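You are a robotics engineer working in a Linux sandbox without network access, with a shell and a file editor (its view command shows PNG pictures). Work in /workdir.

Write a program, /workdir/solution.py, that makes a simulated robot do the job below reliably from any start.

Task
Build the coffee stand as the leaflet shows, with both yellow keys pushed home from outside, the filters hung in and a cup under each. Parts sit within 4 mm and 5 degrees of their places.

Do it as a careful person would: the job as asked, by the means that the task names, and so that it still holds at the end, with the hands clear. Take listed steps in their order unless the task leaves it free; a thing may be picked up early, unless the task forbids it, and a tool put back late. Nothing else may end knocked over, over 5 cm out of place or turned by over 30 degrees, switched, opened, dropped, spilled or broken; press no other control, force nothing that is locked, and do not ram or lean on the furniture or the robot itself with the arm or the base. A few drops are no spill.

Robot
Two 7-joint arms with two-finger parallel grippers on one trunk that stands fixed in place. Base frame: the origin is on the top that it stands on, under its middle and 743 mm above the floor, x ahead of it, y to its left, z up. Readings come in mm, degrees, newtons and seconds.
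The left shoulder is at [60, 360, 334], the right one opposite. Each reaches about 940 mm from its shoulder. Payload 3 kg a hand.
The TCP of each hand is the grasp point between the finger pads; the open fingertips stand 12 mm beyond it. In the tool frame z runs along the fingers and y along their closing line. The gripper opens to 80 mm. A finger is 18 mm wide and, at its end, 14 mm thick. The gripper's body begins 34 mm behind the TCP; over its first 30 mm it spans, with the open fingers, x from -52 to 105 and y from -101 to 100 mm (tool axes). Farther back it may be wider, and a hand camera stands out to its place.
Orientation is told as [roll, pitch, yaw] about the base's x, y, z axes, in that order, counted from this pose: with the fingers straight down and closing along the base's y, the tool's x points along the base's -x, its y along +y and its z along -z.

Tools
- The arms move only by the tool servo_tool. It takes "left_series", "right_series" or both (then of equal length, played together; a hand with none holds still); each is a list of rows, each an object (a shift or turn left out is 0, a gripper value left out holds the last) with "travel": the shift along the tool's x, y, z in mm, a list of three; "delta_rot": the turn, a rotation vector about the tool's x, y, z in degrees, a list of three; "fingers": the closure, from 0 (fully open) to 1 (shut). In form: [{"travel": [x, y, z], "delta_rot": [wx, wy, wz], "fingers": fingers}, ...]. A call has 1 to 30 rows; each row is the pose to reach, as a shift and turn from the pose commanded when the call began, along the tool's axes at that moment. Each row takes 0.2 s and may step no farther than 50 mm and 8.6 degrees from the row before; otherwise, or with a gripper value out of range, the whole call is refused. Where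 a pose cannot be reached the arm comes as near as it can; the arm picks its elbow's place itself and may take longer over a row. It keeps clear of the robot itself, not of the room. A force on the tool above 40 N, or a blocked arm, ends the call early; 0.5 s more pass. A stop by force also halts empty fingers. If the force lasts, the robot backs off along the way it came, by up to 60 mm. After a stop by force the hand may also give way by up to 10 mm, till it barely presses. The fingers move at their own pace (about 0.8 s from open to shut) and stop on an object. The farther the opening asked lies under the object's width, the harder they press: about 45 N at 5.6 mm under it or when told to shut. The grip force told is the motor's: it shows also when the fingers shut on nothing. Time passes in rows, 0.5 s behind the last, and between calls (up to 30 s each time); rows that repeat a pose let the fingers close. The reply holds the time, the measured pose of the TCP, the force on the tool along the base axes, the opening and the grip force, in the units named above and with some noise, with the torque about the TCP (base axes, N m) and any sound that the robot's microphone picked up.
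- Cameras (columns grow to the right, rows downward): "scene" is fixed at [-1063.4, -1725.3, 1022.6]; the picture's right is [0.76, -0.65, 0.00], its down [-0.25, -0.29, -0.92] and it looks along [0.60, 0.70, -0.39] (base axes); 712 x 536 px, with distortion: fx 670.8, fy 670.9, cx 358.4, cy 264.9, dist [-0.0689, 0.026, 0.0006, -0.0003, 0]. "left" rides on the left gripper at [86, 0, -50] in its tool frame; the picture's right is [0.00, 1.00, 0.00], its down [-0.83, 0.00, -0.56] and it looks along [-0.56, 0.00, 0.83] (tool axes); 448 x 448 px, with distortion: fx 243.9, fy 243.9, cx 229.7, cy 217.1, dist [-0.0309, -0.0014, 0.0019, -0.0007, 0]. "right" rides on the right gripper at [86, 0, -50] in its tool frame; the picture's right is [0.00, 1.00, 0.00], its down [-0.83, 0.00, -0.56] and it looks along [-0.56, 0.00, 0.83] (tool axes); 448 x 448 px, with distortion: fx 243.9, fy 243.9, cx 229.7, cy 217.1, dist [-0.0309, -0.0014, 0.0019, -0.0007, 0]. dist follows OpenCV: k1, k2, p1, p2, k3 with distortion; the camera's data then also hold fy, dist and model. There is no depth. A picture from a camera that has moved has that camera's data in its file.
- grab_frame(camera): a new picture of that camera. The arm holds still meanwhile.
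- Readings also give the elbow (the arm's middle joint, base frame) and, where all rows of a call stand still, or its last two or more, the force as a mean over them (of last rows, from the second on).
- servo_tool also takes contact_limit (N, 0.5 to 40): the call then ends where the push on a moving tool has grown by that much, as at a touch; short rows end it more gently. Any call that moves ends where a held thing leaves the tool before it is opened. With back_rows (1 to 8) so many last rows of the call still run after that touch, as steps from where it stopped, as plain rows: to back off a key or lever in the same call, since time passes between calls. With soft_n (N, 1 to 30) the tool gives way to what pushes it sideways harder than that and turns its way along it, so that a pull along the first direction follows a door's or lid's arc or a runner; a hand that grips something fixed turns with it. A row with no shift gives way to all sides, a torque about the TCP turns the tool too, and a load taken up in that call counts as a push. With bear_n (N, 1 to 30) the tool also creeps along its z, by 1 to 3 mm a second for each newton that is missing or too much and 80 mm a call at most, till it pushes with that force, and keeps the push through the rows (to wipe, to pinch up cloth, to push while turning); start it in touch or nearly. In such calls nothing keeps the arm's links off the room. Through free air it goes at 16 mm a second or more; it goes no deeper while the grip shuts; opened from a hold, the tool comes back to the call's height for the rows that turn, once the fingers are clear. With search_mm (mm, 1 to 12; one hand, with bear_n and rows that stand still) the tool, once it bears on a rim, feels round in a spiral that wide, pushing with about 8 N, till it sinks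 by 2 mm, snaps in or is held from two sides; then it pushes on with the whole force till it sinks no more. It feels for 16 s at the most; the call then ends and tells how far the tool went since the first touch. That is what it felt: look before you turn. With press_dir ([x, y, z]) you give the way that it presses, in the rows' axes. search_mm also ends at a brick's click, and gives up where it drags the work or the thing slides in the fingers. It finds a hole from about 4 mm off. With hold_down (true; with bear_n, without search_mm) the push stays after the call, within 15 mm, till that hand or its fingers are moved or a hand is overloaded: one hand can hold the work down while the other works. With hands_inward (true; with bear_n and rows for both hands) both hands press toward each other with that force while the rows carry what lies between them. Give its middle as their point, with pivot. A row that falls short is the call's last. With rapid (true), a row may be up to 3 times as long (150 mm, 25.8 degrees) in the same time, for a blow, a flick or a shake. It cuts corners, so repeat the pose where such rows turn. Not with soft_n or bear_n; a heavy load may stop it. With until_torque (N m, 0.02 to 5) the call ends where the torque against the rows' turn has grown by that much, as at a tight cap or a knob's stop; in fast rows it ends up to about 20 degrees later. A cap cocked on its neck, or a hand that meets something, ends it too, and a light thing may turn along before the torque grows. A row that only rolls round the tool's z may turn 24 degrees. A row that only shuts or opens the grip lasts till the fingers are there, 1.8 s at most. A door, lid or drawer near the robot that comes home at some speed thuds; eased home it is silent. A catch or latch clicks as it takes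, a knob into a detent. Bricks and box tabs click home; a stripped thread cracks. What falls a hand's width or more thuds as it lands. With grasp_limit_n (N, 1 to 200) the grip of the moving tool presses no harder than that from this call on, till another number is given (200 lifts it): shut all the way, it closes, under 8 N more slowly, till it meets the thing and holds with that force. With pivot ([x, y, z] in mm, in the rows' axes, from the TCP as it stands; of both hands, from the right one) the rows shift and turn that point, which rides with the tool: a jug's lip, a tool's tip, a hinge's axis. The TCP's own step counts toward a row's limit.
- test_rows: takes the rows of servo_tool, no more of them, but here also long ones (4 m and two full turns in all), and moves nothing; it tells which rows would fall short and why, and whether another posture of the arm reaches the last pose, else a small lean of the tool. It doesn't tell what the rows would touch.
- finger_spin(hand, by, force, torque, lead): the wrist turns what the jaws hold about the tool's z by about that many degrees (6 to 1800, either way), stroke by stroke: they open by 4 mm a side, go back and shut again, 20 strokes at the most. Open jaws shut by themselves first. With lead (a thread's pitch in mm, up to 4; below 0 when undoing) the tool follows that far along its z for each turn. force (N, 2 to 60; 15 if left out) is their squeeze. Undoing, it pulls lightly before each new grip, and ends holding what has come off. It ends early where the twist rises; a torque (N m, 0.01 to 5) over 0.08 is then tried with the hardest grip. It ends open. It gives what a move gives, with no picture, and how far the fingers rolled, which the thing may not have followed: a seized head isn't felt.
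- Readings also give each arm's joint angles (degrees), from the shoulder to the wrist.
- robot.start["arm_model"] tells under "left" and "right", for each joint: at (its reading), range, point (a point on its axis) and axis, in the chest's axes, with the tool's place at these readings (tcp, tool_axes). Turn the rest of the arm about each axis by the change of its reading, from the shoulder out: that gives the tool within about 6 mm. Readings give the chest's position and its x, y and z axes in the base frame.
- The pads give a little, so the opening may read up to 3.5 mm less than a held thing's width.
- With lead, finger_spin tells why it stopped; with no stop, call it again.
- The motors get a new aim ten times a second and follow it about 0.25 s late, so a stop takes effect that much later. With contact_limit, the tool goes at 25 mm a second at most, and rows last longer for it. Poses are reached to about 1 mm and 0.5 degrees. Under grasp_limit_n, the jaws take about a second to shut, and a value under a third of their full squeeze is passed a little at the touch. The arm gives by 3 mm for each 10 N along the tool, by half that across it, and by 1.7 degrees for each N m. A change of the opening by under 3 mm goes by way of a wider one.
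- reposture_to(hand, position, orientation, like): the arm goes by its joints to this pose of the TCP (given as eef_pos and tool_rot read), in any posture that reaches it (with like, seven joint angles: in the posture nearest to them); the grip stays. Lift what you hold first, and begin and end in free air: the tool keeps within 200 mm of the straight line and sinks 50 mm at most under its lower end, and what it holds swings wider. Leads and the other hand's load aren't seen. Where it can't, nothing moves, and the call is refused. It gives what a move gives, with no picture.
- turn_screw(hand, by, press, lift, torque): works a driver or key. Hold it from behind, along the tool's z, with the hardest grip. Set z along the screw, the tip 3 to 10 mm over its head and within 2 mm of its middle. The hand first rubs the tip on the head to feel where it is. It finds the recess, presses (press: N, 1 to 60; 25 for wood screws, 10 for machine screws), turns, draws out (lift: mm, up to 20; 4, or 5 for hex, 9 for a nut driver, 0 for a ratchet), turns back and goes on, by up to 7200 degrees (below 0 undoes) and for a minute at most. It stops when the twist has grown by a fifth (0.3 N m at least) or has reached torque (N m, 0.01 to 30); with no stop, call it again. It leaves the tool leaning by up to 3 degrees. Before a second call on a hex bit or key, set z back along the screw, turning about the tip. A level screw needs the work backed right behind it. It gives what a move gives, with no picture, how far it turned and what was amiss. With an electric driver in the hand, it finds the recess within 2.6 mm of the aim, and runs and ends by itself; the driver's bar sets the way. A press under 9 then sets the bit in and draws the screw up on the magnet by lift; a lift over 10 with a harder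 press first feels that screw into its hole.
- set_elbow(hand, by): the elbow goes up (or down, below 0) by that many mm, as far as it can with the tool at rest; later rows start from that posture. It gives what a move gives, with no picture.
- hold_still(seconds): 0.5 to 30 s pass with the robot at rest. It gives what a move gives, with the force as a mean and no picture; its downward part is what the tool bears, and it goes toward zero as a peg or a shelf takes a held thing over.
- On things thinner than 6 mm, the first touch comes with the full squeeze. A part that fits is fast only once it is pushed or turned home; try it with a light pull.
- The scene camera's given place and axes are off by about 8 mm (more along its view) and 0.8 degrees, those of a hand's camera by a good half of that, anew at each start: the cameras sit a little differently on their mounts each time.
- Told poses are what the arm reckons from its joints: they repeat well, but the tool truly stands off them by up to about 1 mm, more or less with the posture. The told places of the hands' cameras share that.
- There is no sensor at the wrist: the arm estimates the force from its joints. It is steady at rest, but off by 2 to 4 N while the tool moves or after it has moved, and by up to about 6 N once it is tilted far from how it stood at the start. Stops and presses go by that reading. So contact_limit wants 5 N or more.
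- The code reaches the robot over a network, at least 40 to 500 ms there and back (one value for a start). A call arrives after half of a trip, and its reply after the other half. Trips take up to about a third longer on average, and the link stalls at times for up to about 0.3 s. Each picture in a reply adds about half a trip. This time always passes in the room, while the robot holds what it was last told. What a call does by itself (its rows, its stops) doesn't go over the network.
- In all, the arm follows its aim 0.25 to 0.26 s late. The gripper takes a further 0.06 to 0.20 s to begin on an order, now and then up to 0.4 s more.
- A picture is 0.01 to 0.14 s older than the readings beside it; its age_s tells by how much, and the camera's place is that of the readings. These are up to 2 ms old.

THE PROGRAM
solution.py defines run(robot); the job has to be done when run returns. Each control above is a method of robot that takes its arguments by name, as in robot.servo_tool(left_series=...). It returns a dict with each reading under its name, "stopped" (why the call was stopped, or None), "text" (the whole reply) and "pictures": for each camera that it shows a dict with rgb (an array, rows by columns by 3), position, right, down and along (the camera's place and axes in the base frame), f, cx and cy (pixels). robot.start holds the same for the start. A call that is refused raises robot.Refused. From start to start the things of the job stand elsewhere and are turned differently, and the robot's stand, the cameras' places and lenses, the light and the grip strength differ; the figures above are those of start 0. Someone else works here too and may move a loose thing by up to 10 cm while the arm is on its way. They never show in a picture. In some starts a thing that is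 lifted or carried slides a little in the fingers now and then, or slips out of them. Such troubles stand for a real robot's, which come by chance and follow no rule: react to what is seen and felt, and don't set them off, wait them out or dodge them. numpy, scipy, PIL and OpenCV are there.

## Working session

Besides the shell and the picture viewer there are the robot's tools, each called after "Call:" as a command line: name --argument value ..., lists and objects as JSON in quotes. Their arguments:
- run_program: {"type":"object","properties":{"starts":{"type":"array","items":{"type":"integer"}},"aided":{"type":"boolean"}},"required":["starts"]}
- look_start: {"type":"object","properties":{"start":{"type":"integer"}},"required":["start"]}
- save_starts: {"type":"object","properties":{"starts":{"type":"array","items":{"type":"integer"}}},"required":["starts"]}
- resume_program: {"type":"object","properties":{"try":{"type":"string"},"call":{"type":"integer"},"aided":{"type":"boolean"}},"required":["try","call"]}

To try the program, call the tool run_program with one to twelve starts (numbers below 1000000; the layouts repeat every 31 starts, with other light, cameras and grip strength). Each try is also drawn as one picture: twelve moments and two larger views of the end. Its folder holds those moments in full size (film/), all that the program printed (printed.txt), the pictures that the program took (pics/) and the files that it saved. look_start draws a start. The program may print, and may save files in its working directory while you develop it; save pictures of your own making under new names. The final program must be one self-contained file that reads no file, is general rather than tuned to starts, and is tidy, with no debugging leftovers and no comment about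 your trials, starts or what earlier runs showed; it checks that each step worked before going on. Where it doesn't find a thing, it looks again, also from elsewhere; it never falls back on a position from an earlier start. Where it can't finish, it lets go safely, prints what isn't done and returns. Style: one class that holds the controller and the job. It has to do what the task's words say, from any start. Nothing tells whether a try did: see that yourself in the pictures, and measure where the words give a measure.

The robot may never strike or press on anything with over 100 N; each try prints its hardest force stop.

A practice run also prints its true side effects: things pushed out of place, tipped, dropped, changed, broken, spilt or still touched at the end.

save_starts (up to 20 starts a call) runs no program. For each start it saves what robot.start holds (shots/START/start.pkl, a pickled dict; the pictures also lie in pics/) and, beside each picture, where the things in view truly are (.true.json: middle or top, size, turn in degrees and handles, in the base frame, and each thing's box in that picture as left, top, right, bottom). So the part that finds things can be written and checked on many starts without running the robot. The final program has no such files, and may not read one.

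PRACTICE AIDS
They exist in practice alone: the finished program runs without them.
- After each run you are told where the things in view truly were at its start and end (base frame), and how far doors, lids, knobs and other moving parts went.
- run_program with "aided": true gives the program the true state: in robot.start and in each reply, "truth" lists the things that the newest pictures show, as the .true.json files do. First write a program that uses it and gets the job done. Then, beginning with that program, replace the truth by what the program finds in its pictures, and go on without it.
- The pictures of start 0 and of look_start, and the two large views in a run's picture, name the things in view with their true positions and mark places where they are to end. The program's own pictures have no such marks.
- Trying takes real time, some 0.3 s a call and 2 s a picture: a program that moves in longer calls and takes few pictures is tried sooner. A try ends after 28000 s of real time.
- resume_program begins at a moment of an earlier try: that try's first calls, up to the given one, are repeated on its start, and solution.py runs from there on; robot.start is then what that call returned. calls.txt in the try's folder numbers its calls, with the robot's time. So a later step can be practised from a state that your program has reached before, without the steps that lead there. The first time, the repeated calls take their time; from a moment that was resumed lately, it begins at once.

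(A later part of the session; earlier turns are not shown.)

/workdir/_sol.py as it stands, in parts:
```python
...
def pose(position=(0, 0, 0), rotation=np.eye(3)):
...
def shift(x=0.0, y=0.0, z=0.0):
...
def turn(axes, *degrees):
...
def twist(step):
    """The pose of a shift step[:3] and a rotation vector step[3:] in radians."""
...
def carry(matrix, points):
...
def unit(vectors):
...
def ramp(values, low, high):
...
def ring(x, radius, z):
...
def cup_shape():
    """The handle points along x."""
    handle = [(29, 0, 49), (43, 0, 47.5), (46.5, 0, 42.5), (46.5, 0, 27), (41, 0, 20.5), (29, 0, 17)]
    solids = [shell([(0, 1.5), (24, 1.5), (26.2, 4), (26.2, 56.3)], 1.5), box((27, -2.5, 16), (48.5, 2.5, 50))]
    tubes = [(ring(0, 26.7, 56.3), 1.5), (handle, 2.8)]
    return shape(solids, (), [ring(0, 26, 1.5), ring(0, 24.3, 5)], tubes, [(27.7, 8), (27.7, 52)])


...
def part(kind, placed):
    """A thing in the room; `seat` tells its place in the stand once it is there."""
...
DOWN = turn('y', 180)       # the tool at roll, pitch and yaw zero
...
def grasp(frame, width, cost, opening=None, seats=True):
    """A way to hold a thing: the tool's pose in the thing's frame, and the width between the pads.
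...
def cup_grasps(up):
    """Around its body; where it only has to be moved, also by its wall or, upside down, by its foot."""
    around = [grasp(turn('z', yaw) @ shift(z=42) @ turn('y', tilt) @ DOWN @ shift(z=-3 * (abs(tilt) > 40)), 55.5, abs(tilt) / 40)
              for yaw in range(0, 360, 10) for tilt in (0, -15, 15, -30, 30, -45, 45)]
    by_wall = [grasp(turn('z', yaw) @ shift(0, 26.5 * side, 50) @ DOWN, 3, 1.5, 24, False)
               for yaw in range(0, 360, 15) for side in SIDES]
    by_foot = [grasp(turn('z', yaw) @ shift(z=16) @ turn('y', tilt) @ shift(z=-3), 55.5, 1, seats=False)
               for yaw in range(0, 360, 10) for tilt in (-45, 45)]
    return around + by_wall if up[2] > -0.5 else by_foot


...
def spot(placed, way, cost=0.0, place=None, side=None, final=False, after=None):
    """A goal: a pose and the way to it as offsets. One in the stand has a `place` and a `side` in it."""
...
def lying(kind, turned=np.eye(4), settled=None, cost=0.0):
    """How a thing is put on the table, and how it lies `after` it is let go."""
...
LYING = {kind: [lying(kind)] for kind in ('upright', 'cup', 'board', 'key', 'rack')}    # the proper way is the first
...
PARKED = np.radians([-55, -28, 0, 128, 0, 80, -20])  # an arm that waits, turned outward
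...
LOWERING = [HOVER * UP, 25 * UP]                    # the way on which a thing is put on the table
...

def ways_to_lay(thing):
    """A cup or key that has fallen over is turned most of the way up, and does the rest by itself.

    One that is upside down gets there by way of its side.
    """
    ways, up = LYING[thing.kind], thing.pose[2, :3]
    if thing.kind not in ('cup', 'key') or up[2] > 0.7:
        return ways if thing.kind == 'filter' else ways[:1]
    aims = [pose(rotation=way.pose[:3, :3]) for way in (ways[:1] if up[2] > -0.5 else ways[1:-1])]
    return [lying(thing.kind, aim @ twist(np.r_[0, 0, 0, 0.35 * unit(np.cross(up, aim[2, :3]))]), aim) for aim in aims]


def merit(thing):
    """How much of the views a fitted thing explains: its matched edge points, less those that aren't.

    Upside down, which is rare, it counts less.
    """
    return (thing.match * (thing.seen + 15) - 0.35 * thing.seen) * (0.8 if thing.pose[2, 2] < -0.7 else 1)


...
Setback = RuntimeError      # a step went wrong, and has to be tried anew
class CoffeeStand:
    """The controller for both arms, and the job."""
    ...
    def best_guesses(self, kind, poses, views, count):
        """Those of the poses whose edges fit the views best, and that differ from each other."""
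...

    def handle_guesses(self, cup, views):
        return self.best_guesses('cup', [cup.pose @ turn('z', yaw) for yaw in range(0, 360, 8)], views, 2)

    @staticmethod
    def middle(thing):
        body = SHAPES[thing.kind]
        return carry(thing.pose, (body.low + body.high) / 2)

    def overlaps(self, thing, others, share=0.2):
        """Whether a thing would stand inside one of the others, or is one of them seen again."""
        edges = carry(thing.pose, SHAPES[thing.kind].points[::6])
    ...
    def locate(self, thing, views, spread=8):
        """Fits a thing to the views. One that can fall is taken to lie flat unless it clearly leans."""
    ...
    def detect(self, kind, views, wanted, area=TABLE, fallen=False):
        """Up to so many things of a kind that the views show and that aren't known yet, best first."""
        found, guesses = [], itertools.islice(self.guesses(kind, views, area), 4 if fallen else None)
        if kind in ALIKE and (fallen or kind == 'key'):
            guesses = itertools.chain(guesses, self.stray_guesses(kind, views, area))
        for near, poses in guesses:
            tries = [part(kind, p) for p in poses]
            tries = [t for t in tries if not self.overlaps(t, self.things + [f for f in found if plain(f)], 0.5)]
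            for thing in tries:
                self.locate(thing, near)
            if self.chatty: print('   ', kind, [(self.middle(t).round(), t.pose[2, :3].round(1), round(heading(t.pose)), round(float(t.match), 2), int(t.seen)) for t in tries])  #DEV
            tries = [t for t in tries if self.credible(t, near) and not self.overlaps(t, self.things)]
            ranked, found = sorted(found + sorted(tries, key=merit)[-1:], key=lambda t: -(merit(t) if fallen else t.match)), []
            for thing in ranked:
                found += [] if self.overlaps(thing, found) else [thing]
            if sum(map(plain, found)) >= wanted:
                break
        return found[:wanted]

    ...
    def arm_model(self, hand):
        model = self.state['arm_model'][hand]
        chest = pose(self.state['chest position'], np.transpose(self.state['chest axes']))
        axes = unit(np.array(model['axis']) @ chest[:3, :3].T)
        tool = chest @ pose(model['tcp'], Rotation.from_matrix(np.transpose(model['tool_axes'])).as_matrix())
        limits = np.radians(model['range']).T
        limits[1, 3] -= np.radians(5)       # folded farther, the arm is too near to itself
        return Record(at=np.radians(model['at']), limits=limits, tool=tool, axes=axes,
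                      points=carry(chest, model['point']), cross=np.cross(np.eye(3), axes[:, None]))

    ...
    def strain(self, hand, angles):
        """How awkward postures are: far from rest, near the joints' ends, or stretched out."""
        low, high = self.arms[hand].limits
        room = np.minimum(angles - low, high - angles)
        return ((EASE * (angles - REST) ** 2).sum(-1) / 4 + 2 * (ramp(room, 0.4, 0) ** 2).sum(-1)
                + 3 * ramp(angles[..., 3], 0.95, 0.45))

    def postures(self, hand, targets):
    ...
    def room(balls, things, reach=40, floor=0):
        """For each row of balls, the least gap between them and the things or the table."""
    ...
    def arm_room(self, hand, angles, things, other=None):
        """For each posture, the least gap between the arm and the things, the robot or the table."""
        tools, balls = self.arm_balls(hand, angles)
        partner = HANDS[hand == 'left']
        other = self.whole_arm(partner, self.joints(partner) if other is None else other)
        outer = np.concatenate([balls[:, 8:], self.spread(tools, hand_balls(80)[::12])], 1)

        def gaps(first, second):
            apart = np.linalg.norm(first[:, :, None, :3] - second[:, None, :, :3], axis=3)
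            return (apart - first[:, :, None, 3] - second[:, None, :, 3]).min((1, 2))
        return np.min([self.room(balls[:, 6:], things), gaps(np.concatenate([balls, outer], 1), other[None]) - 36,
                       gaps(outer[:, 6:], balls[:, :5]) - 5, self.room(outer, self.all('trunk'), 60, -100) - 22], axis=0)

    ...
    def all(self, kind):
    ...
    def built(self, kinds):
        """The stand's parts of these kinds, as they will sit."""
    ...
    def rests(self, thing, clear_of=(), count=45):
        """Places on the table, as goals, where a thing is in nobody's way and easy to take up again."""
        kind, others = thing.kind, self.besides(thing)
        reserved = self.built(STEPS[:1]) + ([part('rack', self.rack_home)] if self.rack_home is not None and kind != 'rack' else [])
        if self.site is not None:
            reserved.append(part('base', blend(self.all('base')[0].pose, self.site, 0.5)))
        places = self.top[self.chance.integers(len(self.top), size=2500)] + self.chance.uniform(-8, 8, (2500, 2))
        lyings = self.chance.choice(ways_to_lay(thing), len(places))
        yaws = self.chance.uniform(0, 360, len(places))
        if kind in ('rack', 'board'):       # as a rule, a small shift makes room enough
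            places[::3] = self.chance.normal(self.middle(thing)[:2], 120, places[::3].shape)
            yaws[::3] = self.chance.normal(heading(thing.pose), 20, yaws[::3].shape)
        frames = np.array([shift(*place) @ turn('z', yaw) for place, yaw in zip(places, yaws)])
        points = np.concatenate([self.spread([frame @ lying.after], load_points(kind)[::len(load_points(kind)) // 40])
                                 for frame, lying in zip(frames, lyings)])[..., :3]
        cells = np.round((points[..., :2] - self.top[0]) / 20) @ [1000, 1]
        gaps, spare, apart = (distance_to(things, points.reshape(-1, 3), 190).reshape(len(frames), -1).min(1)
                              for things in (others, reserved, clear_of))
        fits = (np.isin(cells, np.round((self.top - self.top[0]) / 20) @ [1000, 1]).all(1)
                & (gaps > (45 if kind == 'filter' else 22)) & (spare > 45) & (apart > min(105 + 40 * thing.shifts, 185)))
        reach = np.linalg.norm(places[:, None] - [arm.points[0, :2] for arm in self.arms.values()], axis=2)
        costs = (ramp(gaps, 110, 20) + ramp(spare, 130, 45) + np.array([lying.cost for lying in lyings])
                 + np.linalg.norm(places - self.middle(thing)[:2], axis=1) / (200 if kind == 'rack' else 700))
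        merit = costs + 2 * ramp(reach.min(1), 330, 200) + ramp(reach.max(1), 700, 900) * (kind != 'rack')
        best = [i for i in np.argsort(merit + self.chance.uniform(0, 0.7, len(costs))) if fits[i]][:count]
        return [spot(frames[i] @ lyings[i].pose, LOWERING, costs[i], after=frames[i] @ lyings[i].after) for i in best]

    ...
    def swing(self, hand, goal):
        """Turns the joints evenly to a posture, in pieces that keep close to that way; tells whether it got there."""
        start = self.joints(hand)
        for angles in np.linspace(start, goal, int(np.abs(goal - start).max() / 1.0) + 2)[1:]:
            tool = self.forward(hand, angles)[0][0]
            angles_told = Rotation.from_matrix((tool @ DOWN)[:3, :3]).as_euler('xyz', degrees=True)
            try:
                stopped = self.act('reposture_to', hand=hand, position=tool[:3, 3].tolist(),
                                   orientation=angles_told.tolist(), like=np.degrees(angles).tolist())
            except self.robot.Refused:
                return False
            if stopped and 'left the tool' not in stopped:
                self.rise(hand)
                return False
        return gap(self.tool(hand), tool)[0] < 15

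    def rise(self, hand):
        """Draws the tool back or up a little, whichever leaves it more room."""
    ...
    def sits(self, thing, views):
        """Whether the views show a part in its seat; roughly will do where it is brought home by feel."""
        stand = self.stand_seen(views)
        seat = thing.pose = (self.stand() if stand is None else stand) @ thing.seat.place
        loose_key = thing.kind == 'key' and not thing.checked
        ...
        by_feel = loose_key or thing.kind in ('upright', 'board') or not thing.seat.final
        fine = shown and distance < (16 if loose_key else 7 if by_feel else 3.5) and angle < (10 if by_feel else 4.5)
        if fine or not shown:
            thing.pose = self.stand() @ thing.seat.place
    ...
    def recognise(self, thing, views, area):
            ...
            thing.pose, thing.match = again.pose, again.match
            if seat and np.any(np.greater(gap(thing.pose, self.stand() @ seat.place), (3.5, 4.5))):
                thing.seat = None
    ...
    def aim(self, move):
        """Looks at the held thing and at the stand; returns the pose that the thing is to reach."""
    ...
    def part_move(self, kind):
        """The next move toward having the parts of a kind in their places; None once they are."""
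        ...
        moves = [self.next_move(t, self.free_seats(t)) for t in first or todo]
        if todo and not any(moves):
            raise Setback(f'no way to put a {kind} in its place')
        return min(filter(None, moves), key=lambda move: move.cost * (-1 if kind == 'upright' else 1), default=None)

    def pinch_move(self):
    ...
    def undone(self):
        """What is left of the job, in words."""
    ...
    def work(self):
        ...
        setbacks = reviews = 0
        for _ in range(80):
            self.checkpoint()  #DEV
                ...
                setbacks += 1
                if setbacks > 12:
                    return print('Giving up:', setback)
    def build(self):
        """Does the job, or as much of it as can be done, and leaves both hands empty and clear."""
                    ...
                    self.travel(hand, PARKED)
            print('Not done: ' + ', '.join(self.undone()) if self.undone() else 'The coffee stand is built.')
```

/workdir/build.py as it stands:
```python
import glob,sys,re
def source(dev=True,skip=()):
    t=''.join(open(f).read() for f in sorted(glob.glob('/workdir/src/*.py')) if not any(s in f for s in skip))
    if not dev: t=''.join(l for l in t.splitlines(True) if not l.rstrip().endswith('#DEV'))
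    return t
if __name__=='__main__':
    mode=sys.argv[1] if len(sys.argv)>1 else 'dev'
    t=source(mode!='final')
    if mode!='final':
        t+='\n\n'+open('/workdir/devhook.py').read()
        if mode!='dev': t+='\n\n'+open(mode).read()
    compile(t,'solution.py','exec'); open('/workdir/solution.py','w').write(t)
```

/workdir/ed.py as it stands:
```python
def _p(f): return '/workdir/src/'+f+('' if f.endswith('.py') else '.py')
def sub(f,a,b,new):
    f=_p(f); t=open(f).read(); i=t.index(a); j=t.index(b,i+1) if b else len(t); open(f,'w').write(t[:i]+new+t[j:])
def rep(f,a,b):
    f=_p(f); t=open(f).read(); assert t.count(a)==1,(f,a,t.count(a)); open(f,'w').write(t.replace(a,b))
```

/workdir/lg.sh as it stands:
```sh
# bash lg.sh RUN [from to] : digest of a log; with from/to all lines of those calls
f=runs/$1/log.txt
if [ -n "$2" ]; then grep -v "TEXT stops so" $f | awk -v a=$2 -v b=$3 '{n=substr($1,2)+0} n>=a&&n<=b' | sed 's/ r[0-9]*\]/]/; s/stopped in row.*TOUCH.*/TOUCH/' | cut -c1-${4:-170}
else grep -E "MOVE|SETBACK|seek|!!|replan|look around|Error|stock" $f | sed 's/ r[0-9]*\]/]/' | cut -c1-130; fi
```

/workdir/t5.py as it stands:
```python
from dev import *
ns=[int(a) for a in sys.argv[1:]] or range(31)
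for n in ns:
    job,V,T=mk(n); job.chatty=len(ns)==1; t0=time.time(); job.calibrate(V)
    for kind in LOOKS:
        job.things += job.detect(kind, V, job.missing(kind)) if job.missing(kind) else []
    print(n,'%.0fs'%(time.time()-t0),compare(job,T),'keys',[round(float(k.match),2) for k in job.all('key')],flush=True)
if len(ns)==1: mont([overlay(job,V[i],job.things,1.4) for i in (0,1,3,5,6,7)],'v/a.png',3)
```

View /workdir/v/m.png

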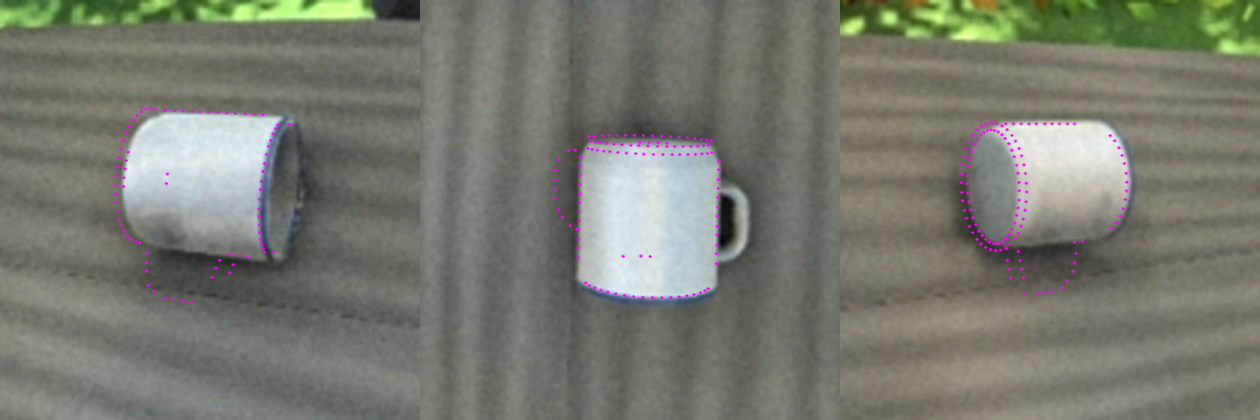

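```bash
cd /workdir && cat > /tmp/e2.py <<'EOF'
import sys; sys.path.insert(0,'/workdir')
from ed import *
rep('50_arm',"other[None]) - 36,","other[None]) - 40,")
rep('50_arm',"points=carry(chest, model['point']), cross=np.cross(np.eye(3), axes[:, None]))","points=carry(chest, model['point']), cross=np.cross(np.eye(3), axes[:, None]), dead_ends=[])")
rep('50_arm','''        """How awkward postures are: far from rest, near the joints' ends, or stretched out."""''','''        """How awkward postures are: far from rest, near the joints' ends, stretched out, or not reached before."""''')
rep('50_arm','''                + 3 * ramp(angles[..., 3], 0.95, 0.45))''','''                + 3 * ramp(angles[..., 3], 0.95, 0.45)
                + sum(6 * ramp(np.abs(angles - end)[..., :6].max(-1), 0.7, 0.35) for end in self.arms[hand].dead_ends))''')
rep('70_move','''                self.rise(hand)
        raise Setback(f'no free way''','''                self.rise(hand)
        self.arms[hand].dead_ends += [] if goal is PARKED else [goal]
        raise Setback(f'no free way''')
rep('40_find','''    def handle_guesses(self, cup, views):
        return self.best_guesses('cup', [cup.pose @ turn('z', yaw) for yaw in range(0, 360, 8)], views, 2)
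''','''    def handle_guesses(self, cup, views):
        return self.best_guesses('cup', [cup.pose @ turn('z', yaw) for yaw in range(0, 360, 8)], views, 2)

    def twins(self, thing, views):
        """Other poses in which a fallen thing would fill nearly the same room."""
        if thing.kind == 'cup':
            flipped = part('cup', thing.pose @ shift(z=58) @ turn('x', 180))
            return self.handle_guesses(thing, views) + self.handle_guesses(flipped, views)
        return [thing.pose @ shift(210) @ turn('z', 180)] if thing.kind == 'upright' else []
''')
rep('40_find','''            for thing in tries:
                self.locate(thing, near)
            if self.chatty''','''            for thing in tries:
                self.locate(thing, near)
            best = max(tries, key=merit, default=None)
            for twin in self.twins(best, near) if fallen and best and best.match > 0.25 else ():
                tries.append(part(kind, twin))
                self.locate(tries[-1], near)
            if self.chatty''')
# cups that lie on their side: from above, and back down as they lay
rep('15_grasps','''    """Around its body; where it only has to be moved, also by its wall or, upside down, by its foot."""''','''    """Around its body; where it only has to be moved, also by its wall, by its foot or, lying, from above."""''')
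rep('15_grasps','''    return around + by_wall if up[2] > -0.5 else by_foot
''','''    across = [grasp(shift(z=30) @ turn('z', np.degrees(np.arctan2(up[1], up[0])) + roll) @ turn('y', tilt)
                    @ turn('z', yaw) @ DOWN @ shift(z=-6), 55.5, 1, seats=False)
              for roll in (0, -15, 15, -30, 30) for tilt in (60, 75, 90, 105, 120, 135) for yaw in (0, 180)]
    return by_foot if up[2] < -0.5 else around + by_wall + (across if up[2] < 0.5 else [])
''')
sub('20_class','def ways_to_lay(thing):','def merit(','''def ways_to_lay(thing):
    """A cup or key that has fallen over is turned most of the way up, and does the rest by itself.

    One that is upside down gets there by way of its side. Where there is no room for that, it is only shifted.
    """
    ways, up = LYING[thing.kind], thing.pose[2, :3]
    if thing.kind not in ('cup', 'key') or up[2] > 0.7:
        return ways if thing.kind == 'filter' else ways[:1]
    aims = [pose(rotation=way.pose[:3, :3]) for way in (ways[:1] if up[2] > -0.5 else ways[1:-1])]
    turned = [lying(thing.kind, aim @ twist(np.r_[0, 0, 0, 0.35 * unit(np.cross(up, aim[2, :3]))]), aim) for aim in aims]
    return turned + [lying(thing.kind, pose(rotation=max(ways, key=lambda way: way.pose[2, :3] @ up).pose[:3, :3]), cost=1)]


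''')
rep('90_job','''        if todo and not any(moves):
            raise''','''        if todo and not any(moves):
            for thing in todo:
                thing.sure = False
            raise''')
rep('90_job',"for _ in range(80):","for _ in range(120):")
rep('90_job',"if setbacks > 12:","if setbacks > 24:")
EOF
python3 /tmp/e2.py; python3 t23.py 016_start17 cup $(bash lg.sh 016_start17 178 189 | grep look | sed 's/\[\([0-9]*\).*/\1/') | tail -5 | cut -c1-900; sed -n '/def rests/,/def later_world/p' src/60_plan.py | head -5 >/dev/null
```

```text
    cup [(array([ 606., -428.,   29.]), array([0., 0., 1.]), -127, 0.28, 425), (array([ 607., -412.,   29.]), array([0., 0., 1.]), 131, 0.26, 426), (array([ 623., -424.,   29.]), array([-0., -0.,  1.]), -23, 0.29, 411), (array([ 623., -424.,   29.]), array([-0., -0.,  1.]), -23, 0.28, 413), (array([ 624., -424.,   29.]), array([ 0.,  0., -1.]), -18, 0.28, 270), (array([ 625., -419.,   29.]), array([-0.,  0., -1.]), 9, 0.27, 275)]
    cup []
    cup [(array([ 736., -316.,   29.]), array([-0.,  0.,  1.]), -13, 0.23, 295), (array([ 736., -315.,   29.]), array([ 0., -0.,  1.]), -43, 0.25, 297), (array([ 735., -316.,   29.]), array([ 0., -0.,  1.]), -42, 0.27, 302), (array([ 733., -312.,   29.]), array([0., 0., 1.]), -82, 0.27, 278), (array([ 739., -306.,   29.]), array([ 0.,  0., -1.]), -7, 0.24, 174), (array([ 735., -314.,   29.]), array([ 0.,  0., -1.]), -32, 0.21, 201)]
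    cup [(array([ 639., -428.,   23.]), array([-0.5, -0.8, -0. ]), -53, 0.28, 263), (array([ 623., -418.,   29.]), array([-0., -0.,  1.]), 10, 0.29, 411), (array([ 617., -421.,   23.]), array([-0.5, -0.8, -0. ]), -177, 0.5, 281), (array([ 623., -424.,   29.]), array([-0., -0.,  1.]), -23, 0.29, 412), (array([ 616., -419.,   29.]), array([ 0.,  0., -1.]), 163, 0.26, 288), (array([ 630., -434.,   23.]), array([-0.5, -0.8,  0. ]), -81, 0.31, 253), (array([ 634., -421.,   23.]), array([-0.5,  0.8,  0. ]), -1, 0.73, 264), (array([ 634., -421.,   23.]), array([-0.5,  0.8,  0. ]), -1, 0.73, 264), (array([ 616., -419.,   23.]), array([-0.5,  0.8, -0. ]), 178, 0.5, 325), (array([ 634., -419.,   23.]), array([-0.5, -0.8, -0. ]), -1, 0.56, 304)]
5.8s [ 590.16 -370.11   28.95] [(array([ 634.06, -420.86,   22.83]), array([-0.54,  0.84,  0.  ]), np.float64(0.7346672140141969))] {((636.0, -421.0, 21.0), -2.0, 88), ((446.0, 6.0, 29.0), 3.0, 0)}
```

View /workdir/v/m.png

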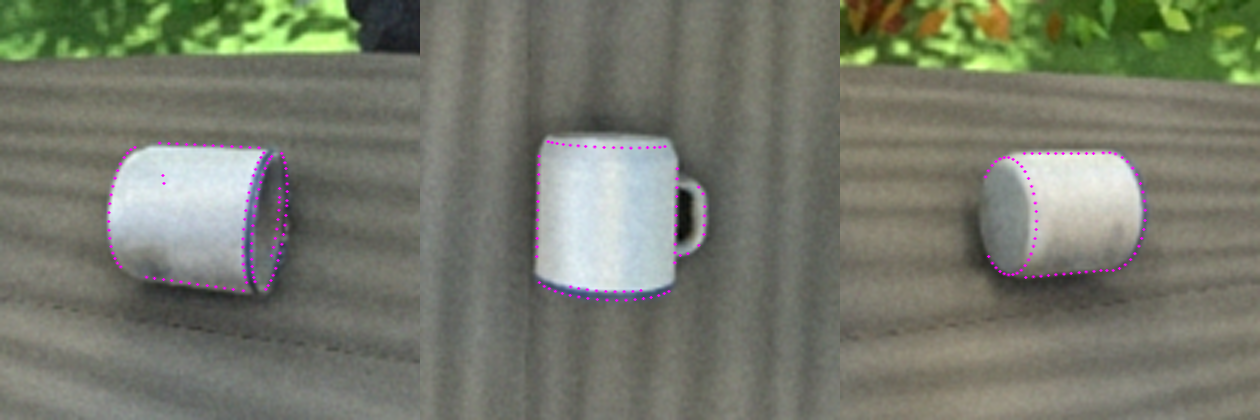

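```bash
cd /workdir && cat > /tmp/e3.py <<'EOF'
import sys; sys.path.insert(0,'/workdir')
from ed import *
rep('10_shapes',"[ring(0, 26, 1.5), ring(0, 24.3, 5)]","[ring(0, 24.2, 0.2), ring(0, 26, 1.5), ring(0, 24.3, 5)]")
rep('60_plan',"costs = (ramp(gaps, 110, 20) + ramp(spare, 130, 45) + np.array([lying.cost for lying in lyings])\n","costs = (ramp(gaps, 110, 20) + ramp(spare, 130, 45)\n")
rep('60_plan',"return [spot(frames[i] @ lyings[i].pose, LOWERING, costs[i], after=frames[i] @ lyings[i].after) for i in best]","return [spot(frames[i] @ lyings[i].pose, LOWERING, costs[i] + lyings[i].cost, after=frames[i] @ lyings[i].after)\n                for i in best]")
rep('60_plan',"merit = costs + 2 * ramp(reach.min(1), 330, 200) + ramp(reach.max(1), 700, 900) * (kind != 'rack')\n        best = [i for i in np.argsort(merit + ","ranks = costs + 2 * ramp(reach.min(1), 360, 220) + ramp(reach.max(1), 700, 900) * (kind != 'rack')\n        best = [i for i in np.argsort(ranks + ")
EOF
python3 /tmp/e3.py; cat >> t22.py <<'EOF'
_ck=ck
def ck(run,c):
    job=_ck(run,c)
    for a in job.arms.values(): a.__dict__.setdefault('dead_ends',[])
    return job
EOF
cat > /tmp/t.py <<'EOF'
import sys; sys.path.insert(0,'/workdir')
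from t22 import *
job=ck('016_start17',348)
for t in job.things: t.sure=True
for k in range(5):
    c=[t for t in job.all('cup') if not t.seat]
    if not c: break
    print(job.middle(c[0]),c[0].pose[2,:3],c[0].match)
    t0=time.time()
    try: m=job.part_move('cup')
    except Setback as e: print(e); continue
    print(time.time()-t0,m.thing.kind,m.hand,m.cost,m.goal.after.round(2),m.grasp.seats)
    m.thing.pose=m.goal.after; m.thing.seat=m.goal if m.goal.place is not None else None
EOF
python3 /tmp/t.py;  python3 t23.py 016_start17 cup $(bash lg.sh 016_start17 178 189 | grep look | sed 's/\[\([0-9]*\).*/\1/') | tail -1 | cut -c1-900; python3 t28.py cup '01[56]*' | tail -32
```

```text
[ 506.42 -111.93   22.83] [-0.54 -0.84  0.  ] 0.68436634623921
2.9216442108154297 cup left 21.38379963465252 [[  -0.82    0.53    0.21  473.79]
 [  -0.18    0.11   -0.98 -261.36]
 [  -0.54   -0.84    0.     28.5 ]
 [   0.      0.      0.      1.  ]] False
[ 471.29 -291.44   22.83] [-0.54 -0.84  0.  ] 0.68436634623921
2.6626055240631104 cup right 6.91775105353219 [[   0.1    -1.      0.    549.24]
 [   1.      0.1     0.   -389.58]
 [   0.      0.      1.      0.  ]
 [   0.      0.      0.      1.  ]] False
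[ 550.24 -379.23   28.9 ] [0. 0. 1.] 0.68436634623921
0.8177950382232666 cup right 1.2704492795575915 [[ -1.     0.01  -0.   322.39]
 [ -0.01  -1.    -0.    43.86]
 [ -0.    -0.     1.    27.  ]
 [  0.     0.     0.     1.  ]] True
10.3s [ 590.16 -370.11   28.95] [(array([ 634.06, -420.9 ,   22.83]), array([-0.54,  0.84,  0.  ]), np.float64(0.7144295312568005))] {((636.0, -421.0, 21.0), -2.0, 88), ((446.0, 6.0, 29.0), 3.0, 0)}
5_12 312 r m0.79 was [ 0.2 -0.6  0.8] now [-0.  -0.4  0.6] cam [ 0.4  0.2 -0.6] tilt 0/1 dyaw -1
5_12 342 r m0.76 was [ 0.9  0.4 -0.9] now [ 1.4  0.4 -0.2] cam [1.1 0.6 0.7] tilt 0/0 dyaw -2
5_12 345 r m0.78 was [ 1.6 -0.3  0.7] now [ 1.4 -0.2  0.9] cam [ 0.7  1.5 -0. ] tilt 0/0 dyaw -2
5_12 364 r m0.70 was [-1.5  0.5 -0. ] now [-0.8 -0.4  3.2] cam [ 0.9  0.4 -3.2] tilt 2/0 dyaw 3
5_12 367 r m0.71 was [-0.4 -0.4  2.9] now [-0.4 -0.4  2.9] cam [ 0.6  0.1 -2.9] tilt 0/2 dyaw 3
5_17 44 r m0.69 was [-0.2  1.4 -0.6] now [-0.2  0.8 -0.3] cam [0.1 0.5 0.7] tilt 0/0 dyaw -1
5_17 64 l m0.84 was [-0.2  1.4 -0.1] now [0.3 1.5 1.2] cam [ 1.5  0.9 -0.8] tilt 1/0 dyaw 6
5_7 85 r m0.81 was [ 0.4 -0.6 -0.9] now [ 0.2 -0.6  0.5] cam [-0.4  0.7 -0.2] tilt 1/0 dyaw -0
5_7 224 r m0.90 was [ 0.5 -0.2  0.3] now [0.3 0.1 1.4] cam [ 0.3  0.9 -1.1] tilt 0/0 dyaw -1
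5_7 227 r m0.91 was [-0.2  0.3  1.1] now [-0.5  0.3  1.3] cam [-0.   0.2 -1.4] tilt 0/1 dyaw -2
5_7 252 r m0.84 was [ 3.6 -3.8 15.1] now [-2.9 -6.3  1.9] cam [4.  4.2 4.2] tilt 5/6 dyaw 37
5_7 255 r m0.90 was [ 9.4 -1.3  8. ] now [-2.2 -6.9  1.7] cam [4.9 3.7 4. ] tilt 6/6 dyaw 37
6_1 67 r m0.89 was [ 0.8 -0.3 -0.3] now [ 0.4 -0.1  1. ] cam [ 0.   0.8 -0.6] tilt 0/0 dyaw -2
6_1 205 r m0.90 was [ 0.4 -0.9  0.4] now [-0.  -0.3  1.4] cam [-0.3  0.9 -1. ] tilt 0/0 dyaw -2
6_1 208 r m0.93 was [-0.1 -0.1  0.6] now [-0.1 -0.   0.6] cam [-0.1  0.3 -0.6] tilt 0/0 dyaw -2
6_1 230 r m0.81 was [ 1.7 -0.1 -0.7] now [ 2.6  0.2 -0.6] cam [-1.1  2.3  0.7] tilt 3/0 dyaw 1
6_1 233 r m0.78 was [0.2 0.2 0.6] now [-0.1  0.1  1. ] cam [ 0.1 -0.  -1. ] tilt 0/1 dyaw 0
6_17 43 r m0.80 was [1.1 0.7 0.2] now [0.1 0.1 0.9] cam [-0.   0.6 -0.7] tilt 0/0 dyaw -0
6_17 204 l m0.64 was [ 3.3  0.4 -0.4] now [ 3.1  0.3 -0.3] cam [-1.8  2.3  1.1] tilt 0/0 dyaw 3
6_17 207 l m0.73 was [ 0.8 -1.1  1.9] now [ 0.8 -1.1  1.9] cam [-1.4  0.6 -1.8] tilt 0/3 dyaw 4
6_17 237 r m0.84 was [  3.6 -18.8   2.6] now [  3.3 -18.6  -2.6] cam [19.  -2.3  0.4] tilt 26/159 dyaw -60
6_17 270 r m0.56 was [ 0.2  0.  -0.1] now [-0.3  1.5  0.1] cam [ 0.1 -0.7 -1.4] tilt 110/110 dyaw -1
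6_21 354 l m0.89 was [ 1.   0.7 -0.2] now [0.6 0.5 0.3] cam [0.  0.8 0.2] tilt 1/0 dyaw 1
6_21 357 l m0.91 was [0.9 0.2 0.6] now [ 0.6 -0.2  1. ] cam [-0.6  0.8 -0.7] tilt 0/1 dyaw 2
6_21 379 r m0.92 was [ 0.1 -0.6  0. ] now [-1.1  0.1  1.4] cam [-0.6  0.1 -1.6] tilt 1/1 dyaw -2
6_21 382 r m0.85 was [-1.   1.   2.1] now [-1.   1.1  2.2] cam [ 0.2 -0.1 -2.6] tilt 0/2 dyaw -2
6_7 66 r m0.81 was [0.1 0.1 0.2] now [ 0.4 -0.3  1.4] cam [ 0.1  1.2 -0.9] tilt 1/0 dyaw 0
6_7 290 r m0.92 was [ 2.2 -1.1 -0.5] now [ 0.4 -0.1  1. ] cam [ 0.2  0.9 -0.7] tilt 1/0 dyaw -2
6_7 293 r m0.91 was [-0.6 -0.3  0.9] now [-0.8 -0.1  1.1] cam [-0.6  0.1 -1.2] tilt 0/1 dyaw -2
6_7 316 r m0.70 was [1.  1.8 0.6] now [0.1 0.8 5.1] cam [ 0.4  1.  -5. ] tilt 2/0 dyaw -2
6_7 319 r m0.70 was [0.8 0.6 3.7] now [0.7 0.7 3.8] cam [-0.2  1.1 -3.8] tilt 0/2 dyaw -1
[ 0.01  0.8  -0.66] [3.19 1.07 1.65]
```

```bash
cd /workdir && cat > /tmp/e4.py <<'EOF'
import sys; sys.path.insert(0,'/workdir')
from ed import *
rep('80_look',"angle < (10 if by_feel else 4.5)","angle < (10 if by_feel else 3.7)")
rep('80_look',"(3.5, 4.5))):","(3.5, 3.7))):")
rep('90_job','''            print('Not done: ' + ', '.join(self.undone()) if self.undone() else 'The coffee stand is built.')
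''','''            print('Not done: ' + ', '.join(self.undone()) if self.undone() else 'The coffee stand is built.')


def run(robot):
    CoffeeStand(robot).build()
''')
EOF
python3 /tmp/e4.py; cat all5.sh; time bash all5.sh 2>&1 | tail -40 | cut -c1-220
```

```text
export OMP_NUM_THREADS=1 OPENBLAS_NUM_THREADS=1; (python3 t5.py $(seq 0 15) > v/o1.txt & sleep 2; python3 t5.py $(seq 16 30) > v/o2.txt; wait); cat v/o1.txt v/o2.txt | awk 'NF>2'
0 25s  keys [0.76, 0.74]
1 17s !!fi 244.5/1/0.78 keys [0.78, 0.77]
2 9s  keys [0.8, 0.77]
3 10s  keys [0.8, 0.8]
4 20s  keys [0.84, 0.76]
5 18s  keys [0.73, 0.71]
6 12s  keys [0.78, 0.73]
7 19s  keys [0.77, 0.74]
8 13s !!fi 438.6/15/0.75 keys [0.78, 0.75]
9 8s  keys [0.78, 0.77]
10 14s  keys [0.82, 0.73]
11 13s !!fi 173.4/-0/0.85 keys [0.8, 0.72]
12 12s  keys [0.77, 0.73]
13 13s  keys [0.78, 0.76]
14 15s !!fi 346.3/1/0.67 keys [0.83, 0.78]
15 13s  keys [0.82, 0.73]
16 23s !!fi 271.5/52/0.73 keys [0.79, 0.69]
17 15s !!le 5.9/0/0.85 keys [0.82, 0.81]
18 22s !!le 6.4/0/0.72 keys [0.79, 0.76]
19 16s  keys [0.84, 0.84]
20 19s !!fi 230.9/9/0.79 keys [0.76, 0.73]
21 18s filter:MISSING filter:MISSING keys [0.77, 0.76]
22 21s  keys [0.77, 0.75]
23 12s  keys [0.8, 0.73]
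24 13s  keys [0.79, 0.76]
25 13s  keys [0.79, 0.76]
26 16s !!fi 104.4/1/0.81 !!ra 5.9/-1/0.54 keys [0.79, 0.76]
27 10s  keys [0.85, 0.83]
28 17s !!fi 351.4/1/0.78 keys [0.83, 0.79]
29 19s  keys [0.81, 0.73]
30 16s !!ra 7.3/-0/0.50 keys [0.77, 0.76]
real	4m13.780s
user	7m58.897s
sys	0m0.989s
```

```bash
cd /workdir && python3 build.py dev
```

```text
(no output)
```

Call:
run_program --starts '[33,35,40,44,51,54,56,59]' --aided true

```text
start 33: the program ran to its end; ended at 1044 s after 652 calls; force stops 0; side effects: dripper rack was pushed out of place; picture: runs/017_start33/film.png
truly, at the start (base frame, mm): coffee stand base middle [237.0, -203.0, 15.0], turned -84.0 degrees; filter board middle [270.0, 63.0, 7.0], turned -1.0 degrees; painted upright middle [225.0, 209.0, 7.0], turned 17.0 degrees; tenon key middle [426.0, -87.0, 11.0], turned -80.0 degrees; enamel cup middle [417.0, -174.0, 29.0], turned -6.0 degrees; cloth filter middle [130.0, -556.0, 17.0], turned -109.0 degrees; painted upright middle [324.0, -457.0, 7.0], turned -3.0 degrees; tenon key middle [490.0, -78.0, 11.0], turned -76.0 degrees; enamel cup middle [458.0, -331.0, 29.0], turned 101.0 degrees; cloth filter middle [483.0, -593.0, 17.0], turned 78.0 degrees; filter drying rack middle [313.0, -567.0, 50.0], turned -93.0 degrees; leaflet middle [633.0, -254.0, 133.0], turned -89.0 degrees
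truly, at the end (base frame, mm): coffee stand base middle [331.0, -32.0, 15.0], turned -90.0 degrees; filter board middle [331.0, -33.0, 207.0], turned 90.0 degrees; painted upright middle [331.0, 92.0, 124.0], turned 90.0 degrees; tenon key middle [331.0, 93.0, 225.0], turned 89.0 degrees; cloth filter middle [300.0, -85.0, 179.0], turned -180.0 degrees; painted upright middle [331.0, -157.0, 124.0], turned -90.0 degrees; tenon key middle [331.0, -158.0, 225.0], turned -90.0 degrees; enamel cup middle [320.0, -83.0, 56.0], turned 180.0 degrees; cloth filter middle [300.0, 19.0, 179.0], turned -180.0 degrees
Giving up: no way to put the rack back
Not done: the rack is not back in its place

start 35: the program ran to its end; ended at 1177 s after 689 calls; force stops 0; side effects: none; picture: runs/017_start35/film.png
truly, at the start (base frame, mm): coffee stand base middle [216.0, -190.0, 15.0], turned -89.0 degrees; filter board middle [315.0, 48.0, 7.0], turned 3.0 degrees; painted upright middle [269.0, 180.0, 7.0], turned 1.0 degrees; tenon key middle [329.0, -55.0, 11.0], turned -99.0 degrees; enamel cup middle [352.0, -143.0, 29.0], turned -13.0 degrees; cloth filter middle [379.0, -461.0, 19.0], turned 12.0 degrees; painted upright middle [240.0, -404.0, 7.0], turned -8.0 degrees; tenon key middle [443.0, -135.0, 11.0], turned -7.0 degrees; enamel cup middle [417.0, -257.0, 29.0], turned 66.0 degrees; cloth filter middle [454.0, -636.0, 17.0], turned 31.0 degrees; leaflet middle [589.0, -200.0, 133.0], turned -90.0 degrees
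truly, at the end (base frame, mm): coffee stand base middle [325.0, -15.0, 15.0], turned -90.0 degrees; filter board middle [325.0, -15.0, 207.0], turned -90.0 degrees; painted upright middle [324.0, 110.0, 124.0], turned 90.0 degrees; tenon key middle [326.0, -140.0, 225.0], turned -90.0 degrees; enamel cup middle [313.0, -67.0, 56.0], turned 180.0 degrees; cloth filter middle [293.0, 37.0, 179.0], turned -179.0 degrees; painted upright middle [326.0, -140.0, 124.0], turned -90.0 degrees; tenon key middle [324.0, 110.0, 225.0], turned 90.0 degrees; enamel cup middle [313.0, 38.0, 56.0], turned 173.0 degrees; cloth filter middle [293.0, -66.0, 179.0], turned -179.0 degrees; filter drying rack middle [256.0, -575.0, 50.0], turned -71.0 degrees
solution.py:1749: UserWarning: Gimbal lock detected. Setting third angle to zero since it is not possible to uniquely determine all angles.
  if way and all(self.swing(hand, angles) for angles in way):
The coffee stand is built.

start 40: the program ran to its end; ended at 620 s after 419 calls; force stops 0; side effects: none; picture: runs/017_start40/film.png
truly, at the start (base frame, mm): coffee stand base middle [250.0, -107.0, 15.0], turned -97.0 degrees; filter board middle [313.0, 148.0, 7.0], turned -3.0 degrees; painted upright middle [324.0, 288.0, 7.0], turned 13.0 degrees; tenon key middle [389.0, 9.0, 11.0], turned -145.0 degrees; enamel cup middle [480.0, -50.0, 29.0], turned 165.0 degrees; cloth filter middle [115.0, -570.0, 17.0], turned -50.0 degrees; painted upright middle [275.0, -362.0, 7.0], turned -5.0 degrees; tenon key middle [448.0, -332.0, 11.0], turned 116.0 degrees; enamel cup middle [423.0, -153.0, 29.0], turned -92.0 degrees; cloth filter middle [406.0, -522.0, 17.0], turned -119.0 degrees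; leaflet middle [642.0, -100.0, 133.0], turned -89.0 degrees; filter drying rack middle [261.0, -471.0, 50.0], turned -95.0 degrees
truly, at the end (base frame, mm): coffee stand base middle [347.0, -72.0, 15.0], turned -90.0 degrees; filter board middle [313.0, 147.0, 7.0], turned -3.0 degrees; painted upright middle [299.0, 233.0, 7.0], turned -37.0 degrees; tenon key middle [564.0, 287.0, 11.0], turned -68.0 degrees; enamel cup middle [480.0, -50.0, 29.0], turned 165.0 degrees; cloth filter middle [115.0, -570.0, 17.0], turned -50.0 degrees; painted upright middle [347.0, -197.0, 124.0], turned -90.0 degrees; tenon key middle [448.0, -332.0, 11.0], turned 116.0 degrees; enamel cup middle [615.0, -450.0, 29.0], turned -172.0 degrees; cloth filter middle [349.0, -687.0, 17.0], turned 3.0 degrees
Giving up: no way to put a upright in its place
Not done: 1 x upright, 2 x cup, 1 x board, 2 x key, 2 x filter

start 44: the program ran to its end; ended at 1581 s after 787 calls; force stops 0; side effects: none; picture: runs/017_start44/film.png
truly, at the start (base frame, mm): coffee stand base middle [189.0, -95.0, 15.0], turned 103.0 degrees; filter board middle [353.0, 162.0, 7.0], turned 3.0 degrees; painted upright middle [259.0, 291.0, 7.0], turned 0.0 degrees; tenon key middle [482.0, -150.0, 11.0], turned 7.0 degrees; enamel cup middle [410.0, -25.0, 29.0], turned 27.0 degrees; cloth filter middle [247.0, -365.0, 65.0], turned -121.0 degrees; painted upright middle [354.0, -330.0, 7.0], turned 43.0 degrees; tenon key middle [504.0, -280.0, 11.0], turned -69.0 degrees; enamel cup middle [383.0, -165.0, 29.0], turned 8.0 degrees; cloth filter middle [465.0, -560.0, 17.0], turned 14.0 degrees; filter drying rack middle [324.0, -436.0, 50.0], turned -103.0 degrees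; leaflet middle [639.0, -100.0, 133.0], turned -90.0 degrees
truly, at the end (base frame, mm): coffee stand base middle [189.0, -95.0, 15.0], turned 103.0 degrees; filter board middle [353.0, 162.0, 7.0], turned 3.0 degrees; painted upright middle [259.0, 291.0, 7.0], turned 0.0 degrees; tenon key middle [482.0, -150.0, 11.0], turned 7.0 degrees; enamel cup middle [410.0, -25.0, 29.0], turned 27.0 degrees; cloth filter middle [194.0, -321.0, 17.0], turned 166.0 degrees; painted upright middle [362.0, -332.0, 7.0], turned -12.0 degrees; tenon key middle [572.0, -456.0, 11.0], turned -32.0 degrees; enamel cup middle [582.0, 328.0, 29.0], turned -61.0 degrees; cloth filter middle [465.0, -560.0, 17.0], turned 14.0 degrees
Giving up: the fingers did not find what they were to hold
Not done: 2 x upright, 2 x cup, 1 x board, 2 x key, 2 x filter

start 51: the program ran to its end; ended at 993 s after 650 calls; force stops 0; side effects: dripper rack was pushed out of place; picture: runs/017_start51/film.png
truly, at the start (base frame, mm): coffee stand base middle [266.0, -183.0, 15.0], turned -90.0 degrees; filter board middle [372.0, 57.0, 7.0], turned 1.0 degrees; painted upright middle [221.0, 168.0, 7.0], turned -6.0 degrees; tenon key middle [514.0, -48.0, 11.0], turned -77.0 degrees; enamel cup middle [417.0, -126.0, 29.0], turned 10.0 degrees; cloth filter middle [361.0, -581.0, 17.0], turned -24.0 degrees; painted upright middle [321.0, -396.0, 7.0], turned 1.0 degrees; tenon key middle [161.0, -430.0, 11.0], turned 7.0 degrees; enamel cup middle [442.0, -230.0, 29.0], turned -73.0 degrees; cloth filter middle [425.0, -358.0, 17.0], turned 170.0 degrees; leaflet middle [641.0, -179.0, 133.0], turned -90.0 degrees; filter drying rack middle [319.0, -506.0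, 50.0], turned -89.0 degrees
truly, at the end (base frame, mm): coffee stand base middle [339.0, -39.0, 15.0], turned -90.0 degrees; filter board middle [339.0, -38.0, 207.0], turned -90.0 degrees; painted upright middle [339.0, 86.0, 124.0], turned 90.0 degrees; tenon key middle [340.0, -164.0, 225.0], turned -90.0 degrees; enamel cup middle [328.0, -91.0, 56.0], turned -178.0 degrees; cloth filter middle [518.0, -722.0, 17.0], turned 27.0 degrees; painted upright middle [340.0, -164.0, 124.0], turned -90.0 degrees; tenon key middle [161.0, -430.0, 11.0], turned 7.0 degrees; enamel cup middle [328.0, 12.0, 56.0], turned -179.0 degrees; cloth filter middle [225.0, 292.0, 17.0], turned -87.0 degrees
Giving up: no way to put a key in its place
Not done: 2 x key, 2 x filter, the rack is not back in its place

start 54: the program ran to its end; ended at 1344 s after 731 calls; force stops 0; side effects: none; picture: runs/017_start54/film.png
truly, at the start (base frame, mm): coffee stand base middle [228.0, -45.0, 15.0], turned -64.0 degrees; filter board middle [321.0, 201.0, 7.0], turned -1.0 degrees; painted upright middle [312.0, 316.0, 7.0], turned -5.0 degrees; tenon key middle [444.0, 73.0, 11.0], turned 31.0 degrees; enamel cup middle [453.0, -5.0, 29.0], turned 95.0 degrees; cloth filter middle [226.0, -454.0, 65.0], turned -87.0 degrees; painted upright middle [303.0, -294.0, 7.0], turned -1.0 degrees; tenon key middle [503.0, -303.0, 11.0], turned 80.0 degrees; enamel cup middle [412.0, -197.0, 29.0], turned 103.0 degrees; cloth filter middle [329.0, -447.0, 65.0], turned -87.0 degrees; leaflet middle [637.0, -63.0, 133.0], turned -89.0 degrees; filter drying rack middle [276.0, -419.0, 50.0], turned -87.0 degrees
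truly, at the end (base frame, mm): coffee stand base middle [326.0, -19.0, 15.0], turned -88.0 degrees; filter board middle [327.0, -19.0, 207.0], turned -88.0 degrees; painted upright middle [322.0, 106.0, 124.0], turned 92.0 degrees; tenon key middle [331.0, -144.0, 225.0], turned -88.0 degrees; enamel cup middle [316.0, -71.0, 56.0], turned 180.0 degrees; cloth filter middle [297.0, -72.0, 179.0], turned -178.0 degrees; painted upright middle [331.0, -144.0, 124.0], turned -88.0 degrees; tenon key middle [322.0, 107.0, 225.0], turned 93.0 degrees; enamel cup middle [313.0, 33.0, 56.0], turned -176.0 degrees; cloth filter middle [295.0, 30.0, 179.0], turned -180.0 degrees
The coffee stand is built.

start 56: the program ran to its end; ended at 1230 s after 741 calls; force stops 1, the hardest at 40 N; side effects: none; picture: runs/017_start56/film.png
truly, at the start (base frame, mm): coffee stand base middle [283.0, -47.0, 15.0], turned -93.0 degrees; filter board middle [320.0, 190.0, 7.0], turned -3.0 degrees; painted upright middle [242.0, 329.0, 7.0], turned -17.0 degrees; tenon key middle [504.0, 15.0, 11.0], turned -71.0 degrees; enamel cup middle [436.0, 6.0, 29.0], turned 98.0 degrees; cloth filter middle [236.0, -450.0, 17.0], turned 114.0 degrees; painted upright middle [226.0, -263.0, 7.0], turned -3.0 degrees; tenon key middle [437.0, -233.0, 11.0], turned 28.0 degrees; enamel cup middle [440.0, -163.0, 29.0], turned 176.0 degrees; cloth filter middle [519.0, -476.0, 17.0], turned -37.0 degrees; filter drying rack middle [375.0, -378.0, 50.0], turned -96.0 degrees; leaflet middle [639.0, -50.0, 133.0], turned -90.0 degrees
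truly, at the end (base frame, mm): coffee stand base middle [330.0, -36.0, 15.0], turned -90.0 degrees; filter board middle [330.0, -36.0, 207.0], turned -90.0 degrees; painted upright middle [331.0, 89.0, 124.0], turned 90.0 degrees; tenon key middle [329.0, -161.0, 225.0], turned -90.0 degrees; enamel cup middle [318.0, -85.0, 56.0], turned 170.0 degrees; cloth filter middle [295.0, 18.0, 179.0], turned 177.0 degrees; painted upright middle [329.0, -161.0, 124.0], turned -90.0 degrees; tenon key middle [330.0, 89.0, 225.0], turned 92.0 degrees; enamel cup middle [320.0, 16.0, 56.0], turned -179.0 degrees; cloth filter middle [295.0, -90.0, 179.0], turned -179.0 degrees
The coffee stand is built.

start 59: the program ran to its end; ended at 1468 s after 791 calls; force stops 0; side effects: none; picture: runs/017_start59/film.png
truly, at the start (base frame, mm): coffee stand base middle [258.0, -46.0, 15.0], turned -90.0 degrees; filter board middle [232.0, 204.0, 7.0], turned 2.0 degrees; painted upright middle [242.0, 353.0, 7.0], turned -15.0 degrees; tenon key middle [375.0, 7.0, 11.0], turned -78.0 degrees; enamel cup middle [463.0, 97.0, 29.0], turned -69.0 degrees; cloth filter middle [187.0, -313.0, 56.0], turned -58.0 degrees; painted upright middle [317.0, -310.0, 7.0], turned 10.0 degrees; tenon key middle [435.0, -230.0, 11.0], turned -132.0 degrees; enamel cup middle [460.0, -25.0, 29.0], turned -57.0 degrees; cloth filter middle [468.0, -522.0, 17.0], turned 17.0 degrees; leaflet middle [639.0, -50.0, 133.0], turned -90.0 degrees; filter drying rack middle [300.0, -418.0, 50.0], turned -97.0 degrees
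truly, at the end (base frame, mm): coffee stand base middle [329.0, -21.0, 15.0], turned -90.0 degrees; filter board middle [330.0, -21.0, 207.0], turned -90.0 degrees; painted upright middle [330.0, -146.0, 124.0], turned -90.0 degrees; tenon key middle [330.0, -146.0, 225.0], turned -90.0 degrees; enamel cup middle [318.0, 30.0, 56.0], turned -179.0 degrees; cloth filter middle [298.0, 32.0, 179.0], turned 177.0 degrees; painted upright middle [329.0, 104.0, 124.0], turned 91.0 degrees; tenon key middle [328.0, 104.0, 225.0], turned 90.0 degrees; enamel cup middle [318.0, -74.0, 56.0], turned -179.0 degrees; cloth filter middle [298.0, -74.0, 179.0], turned -180.0 degrees
The coffee stand is built.
```

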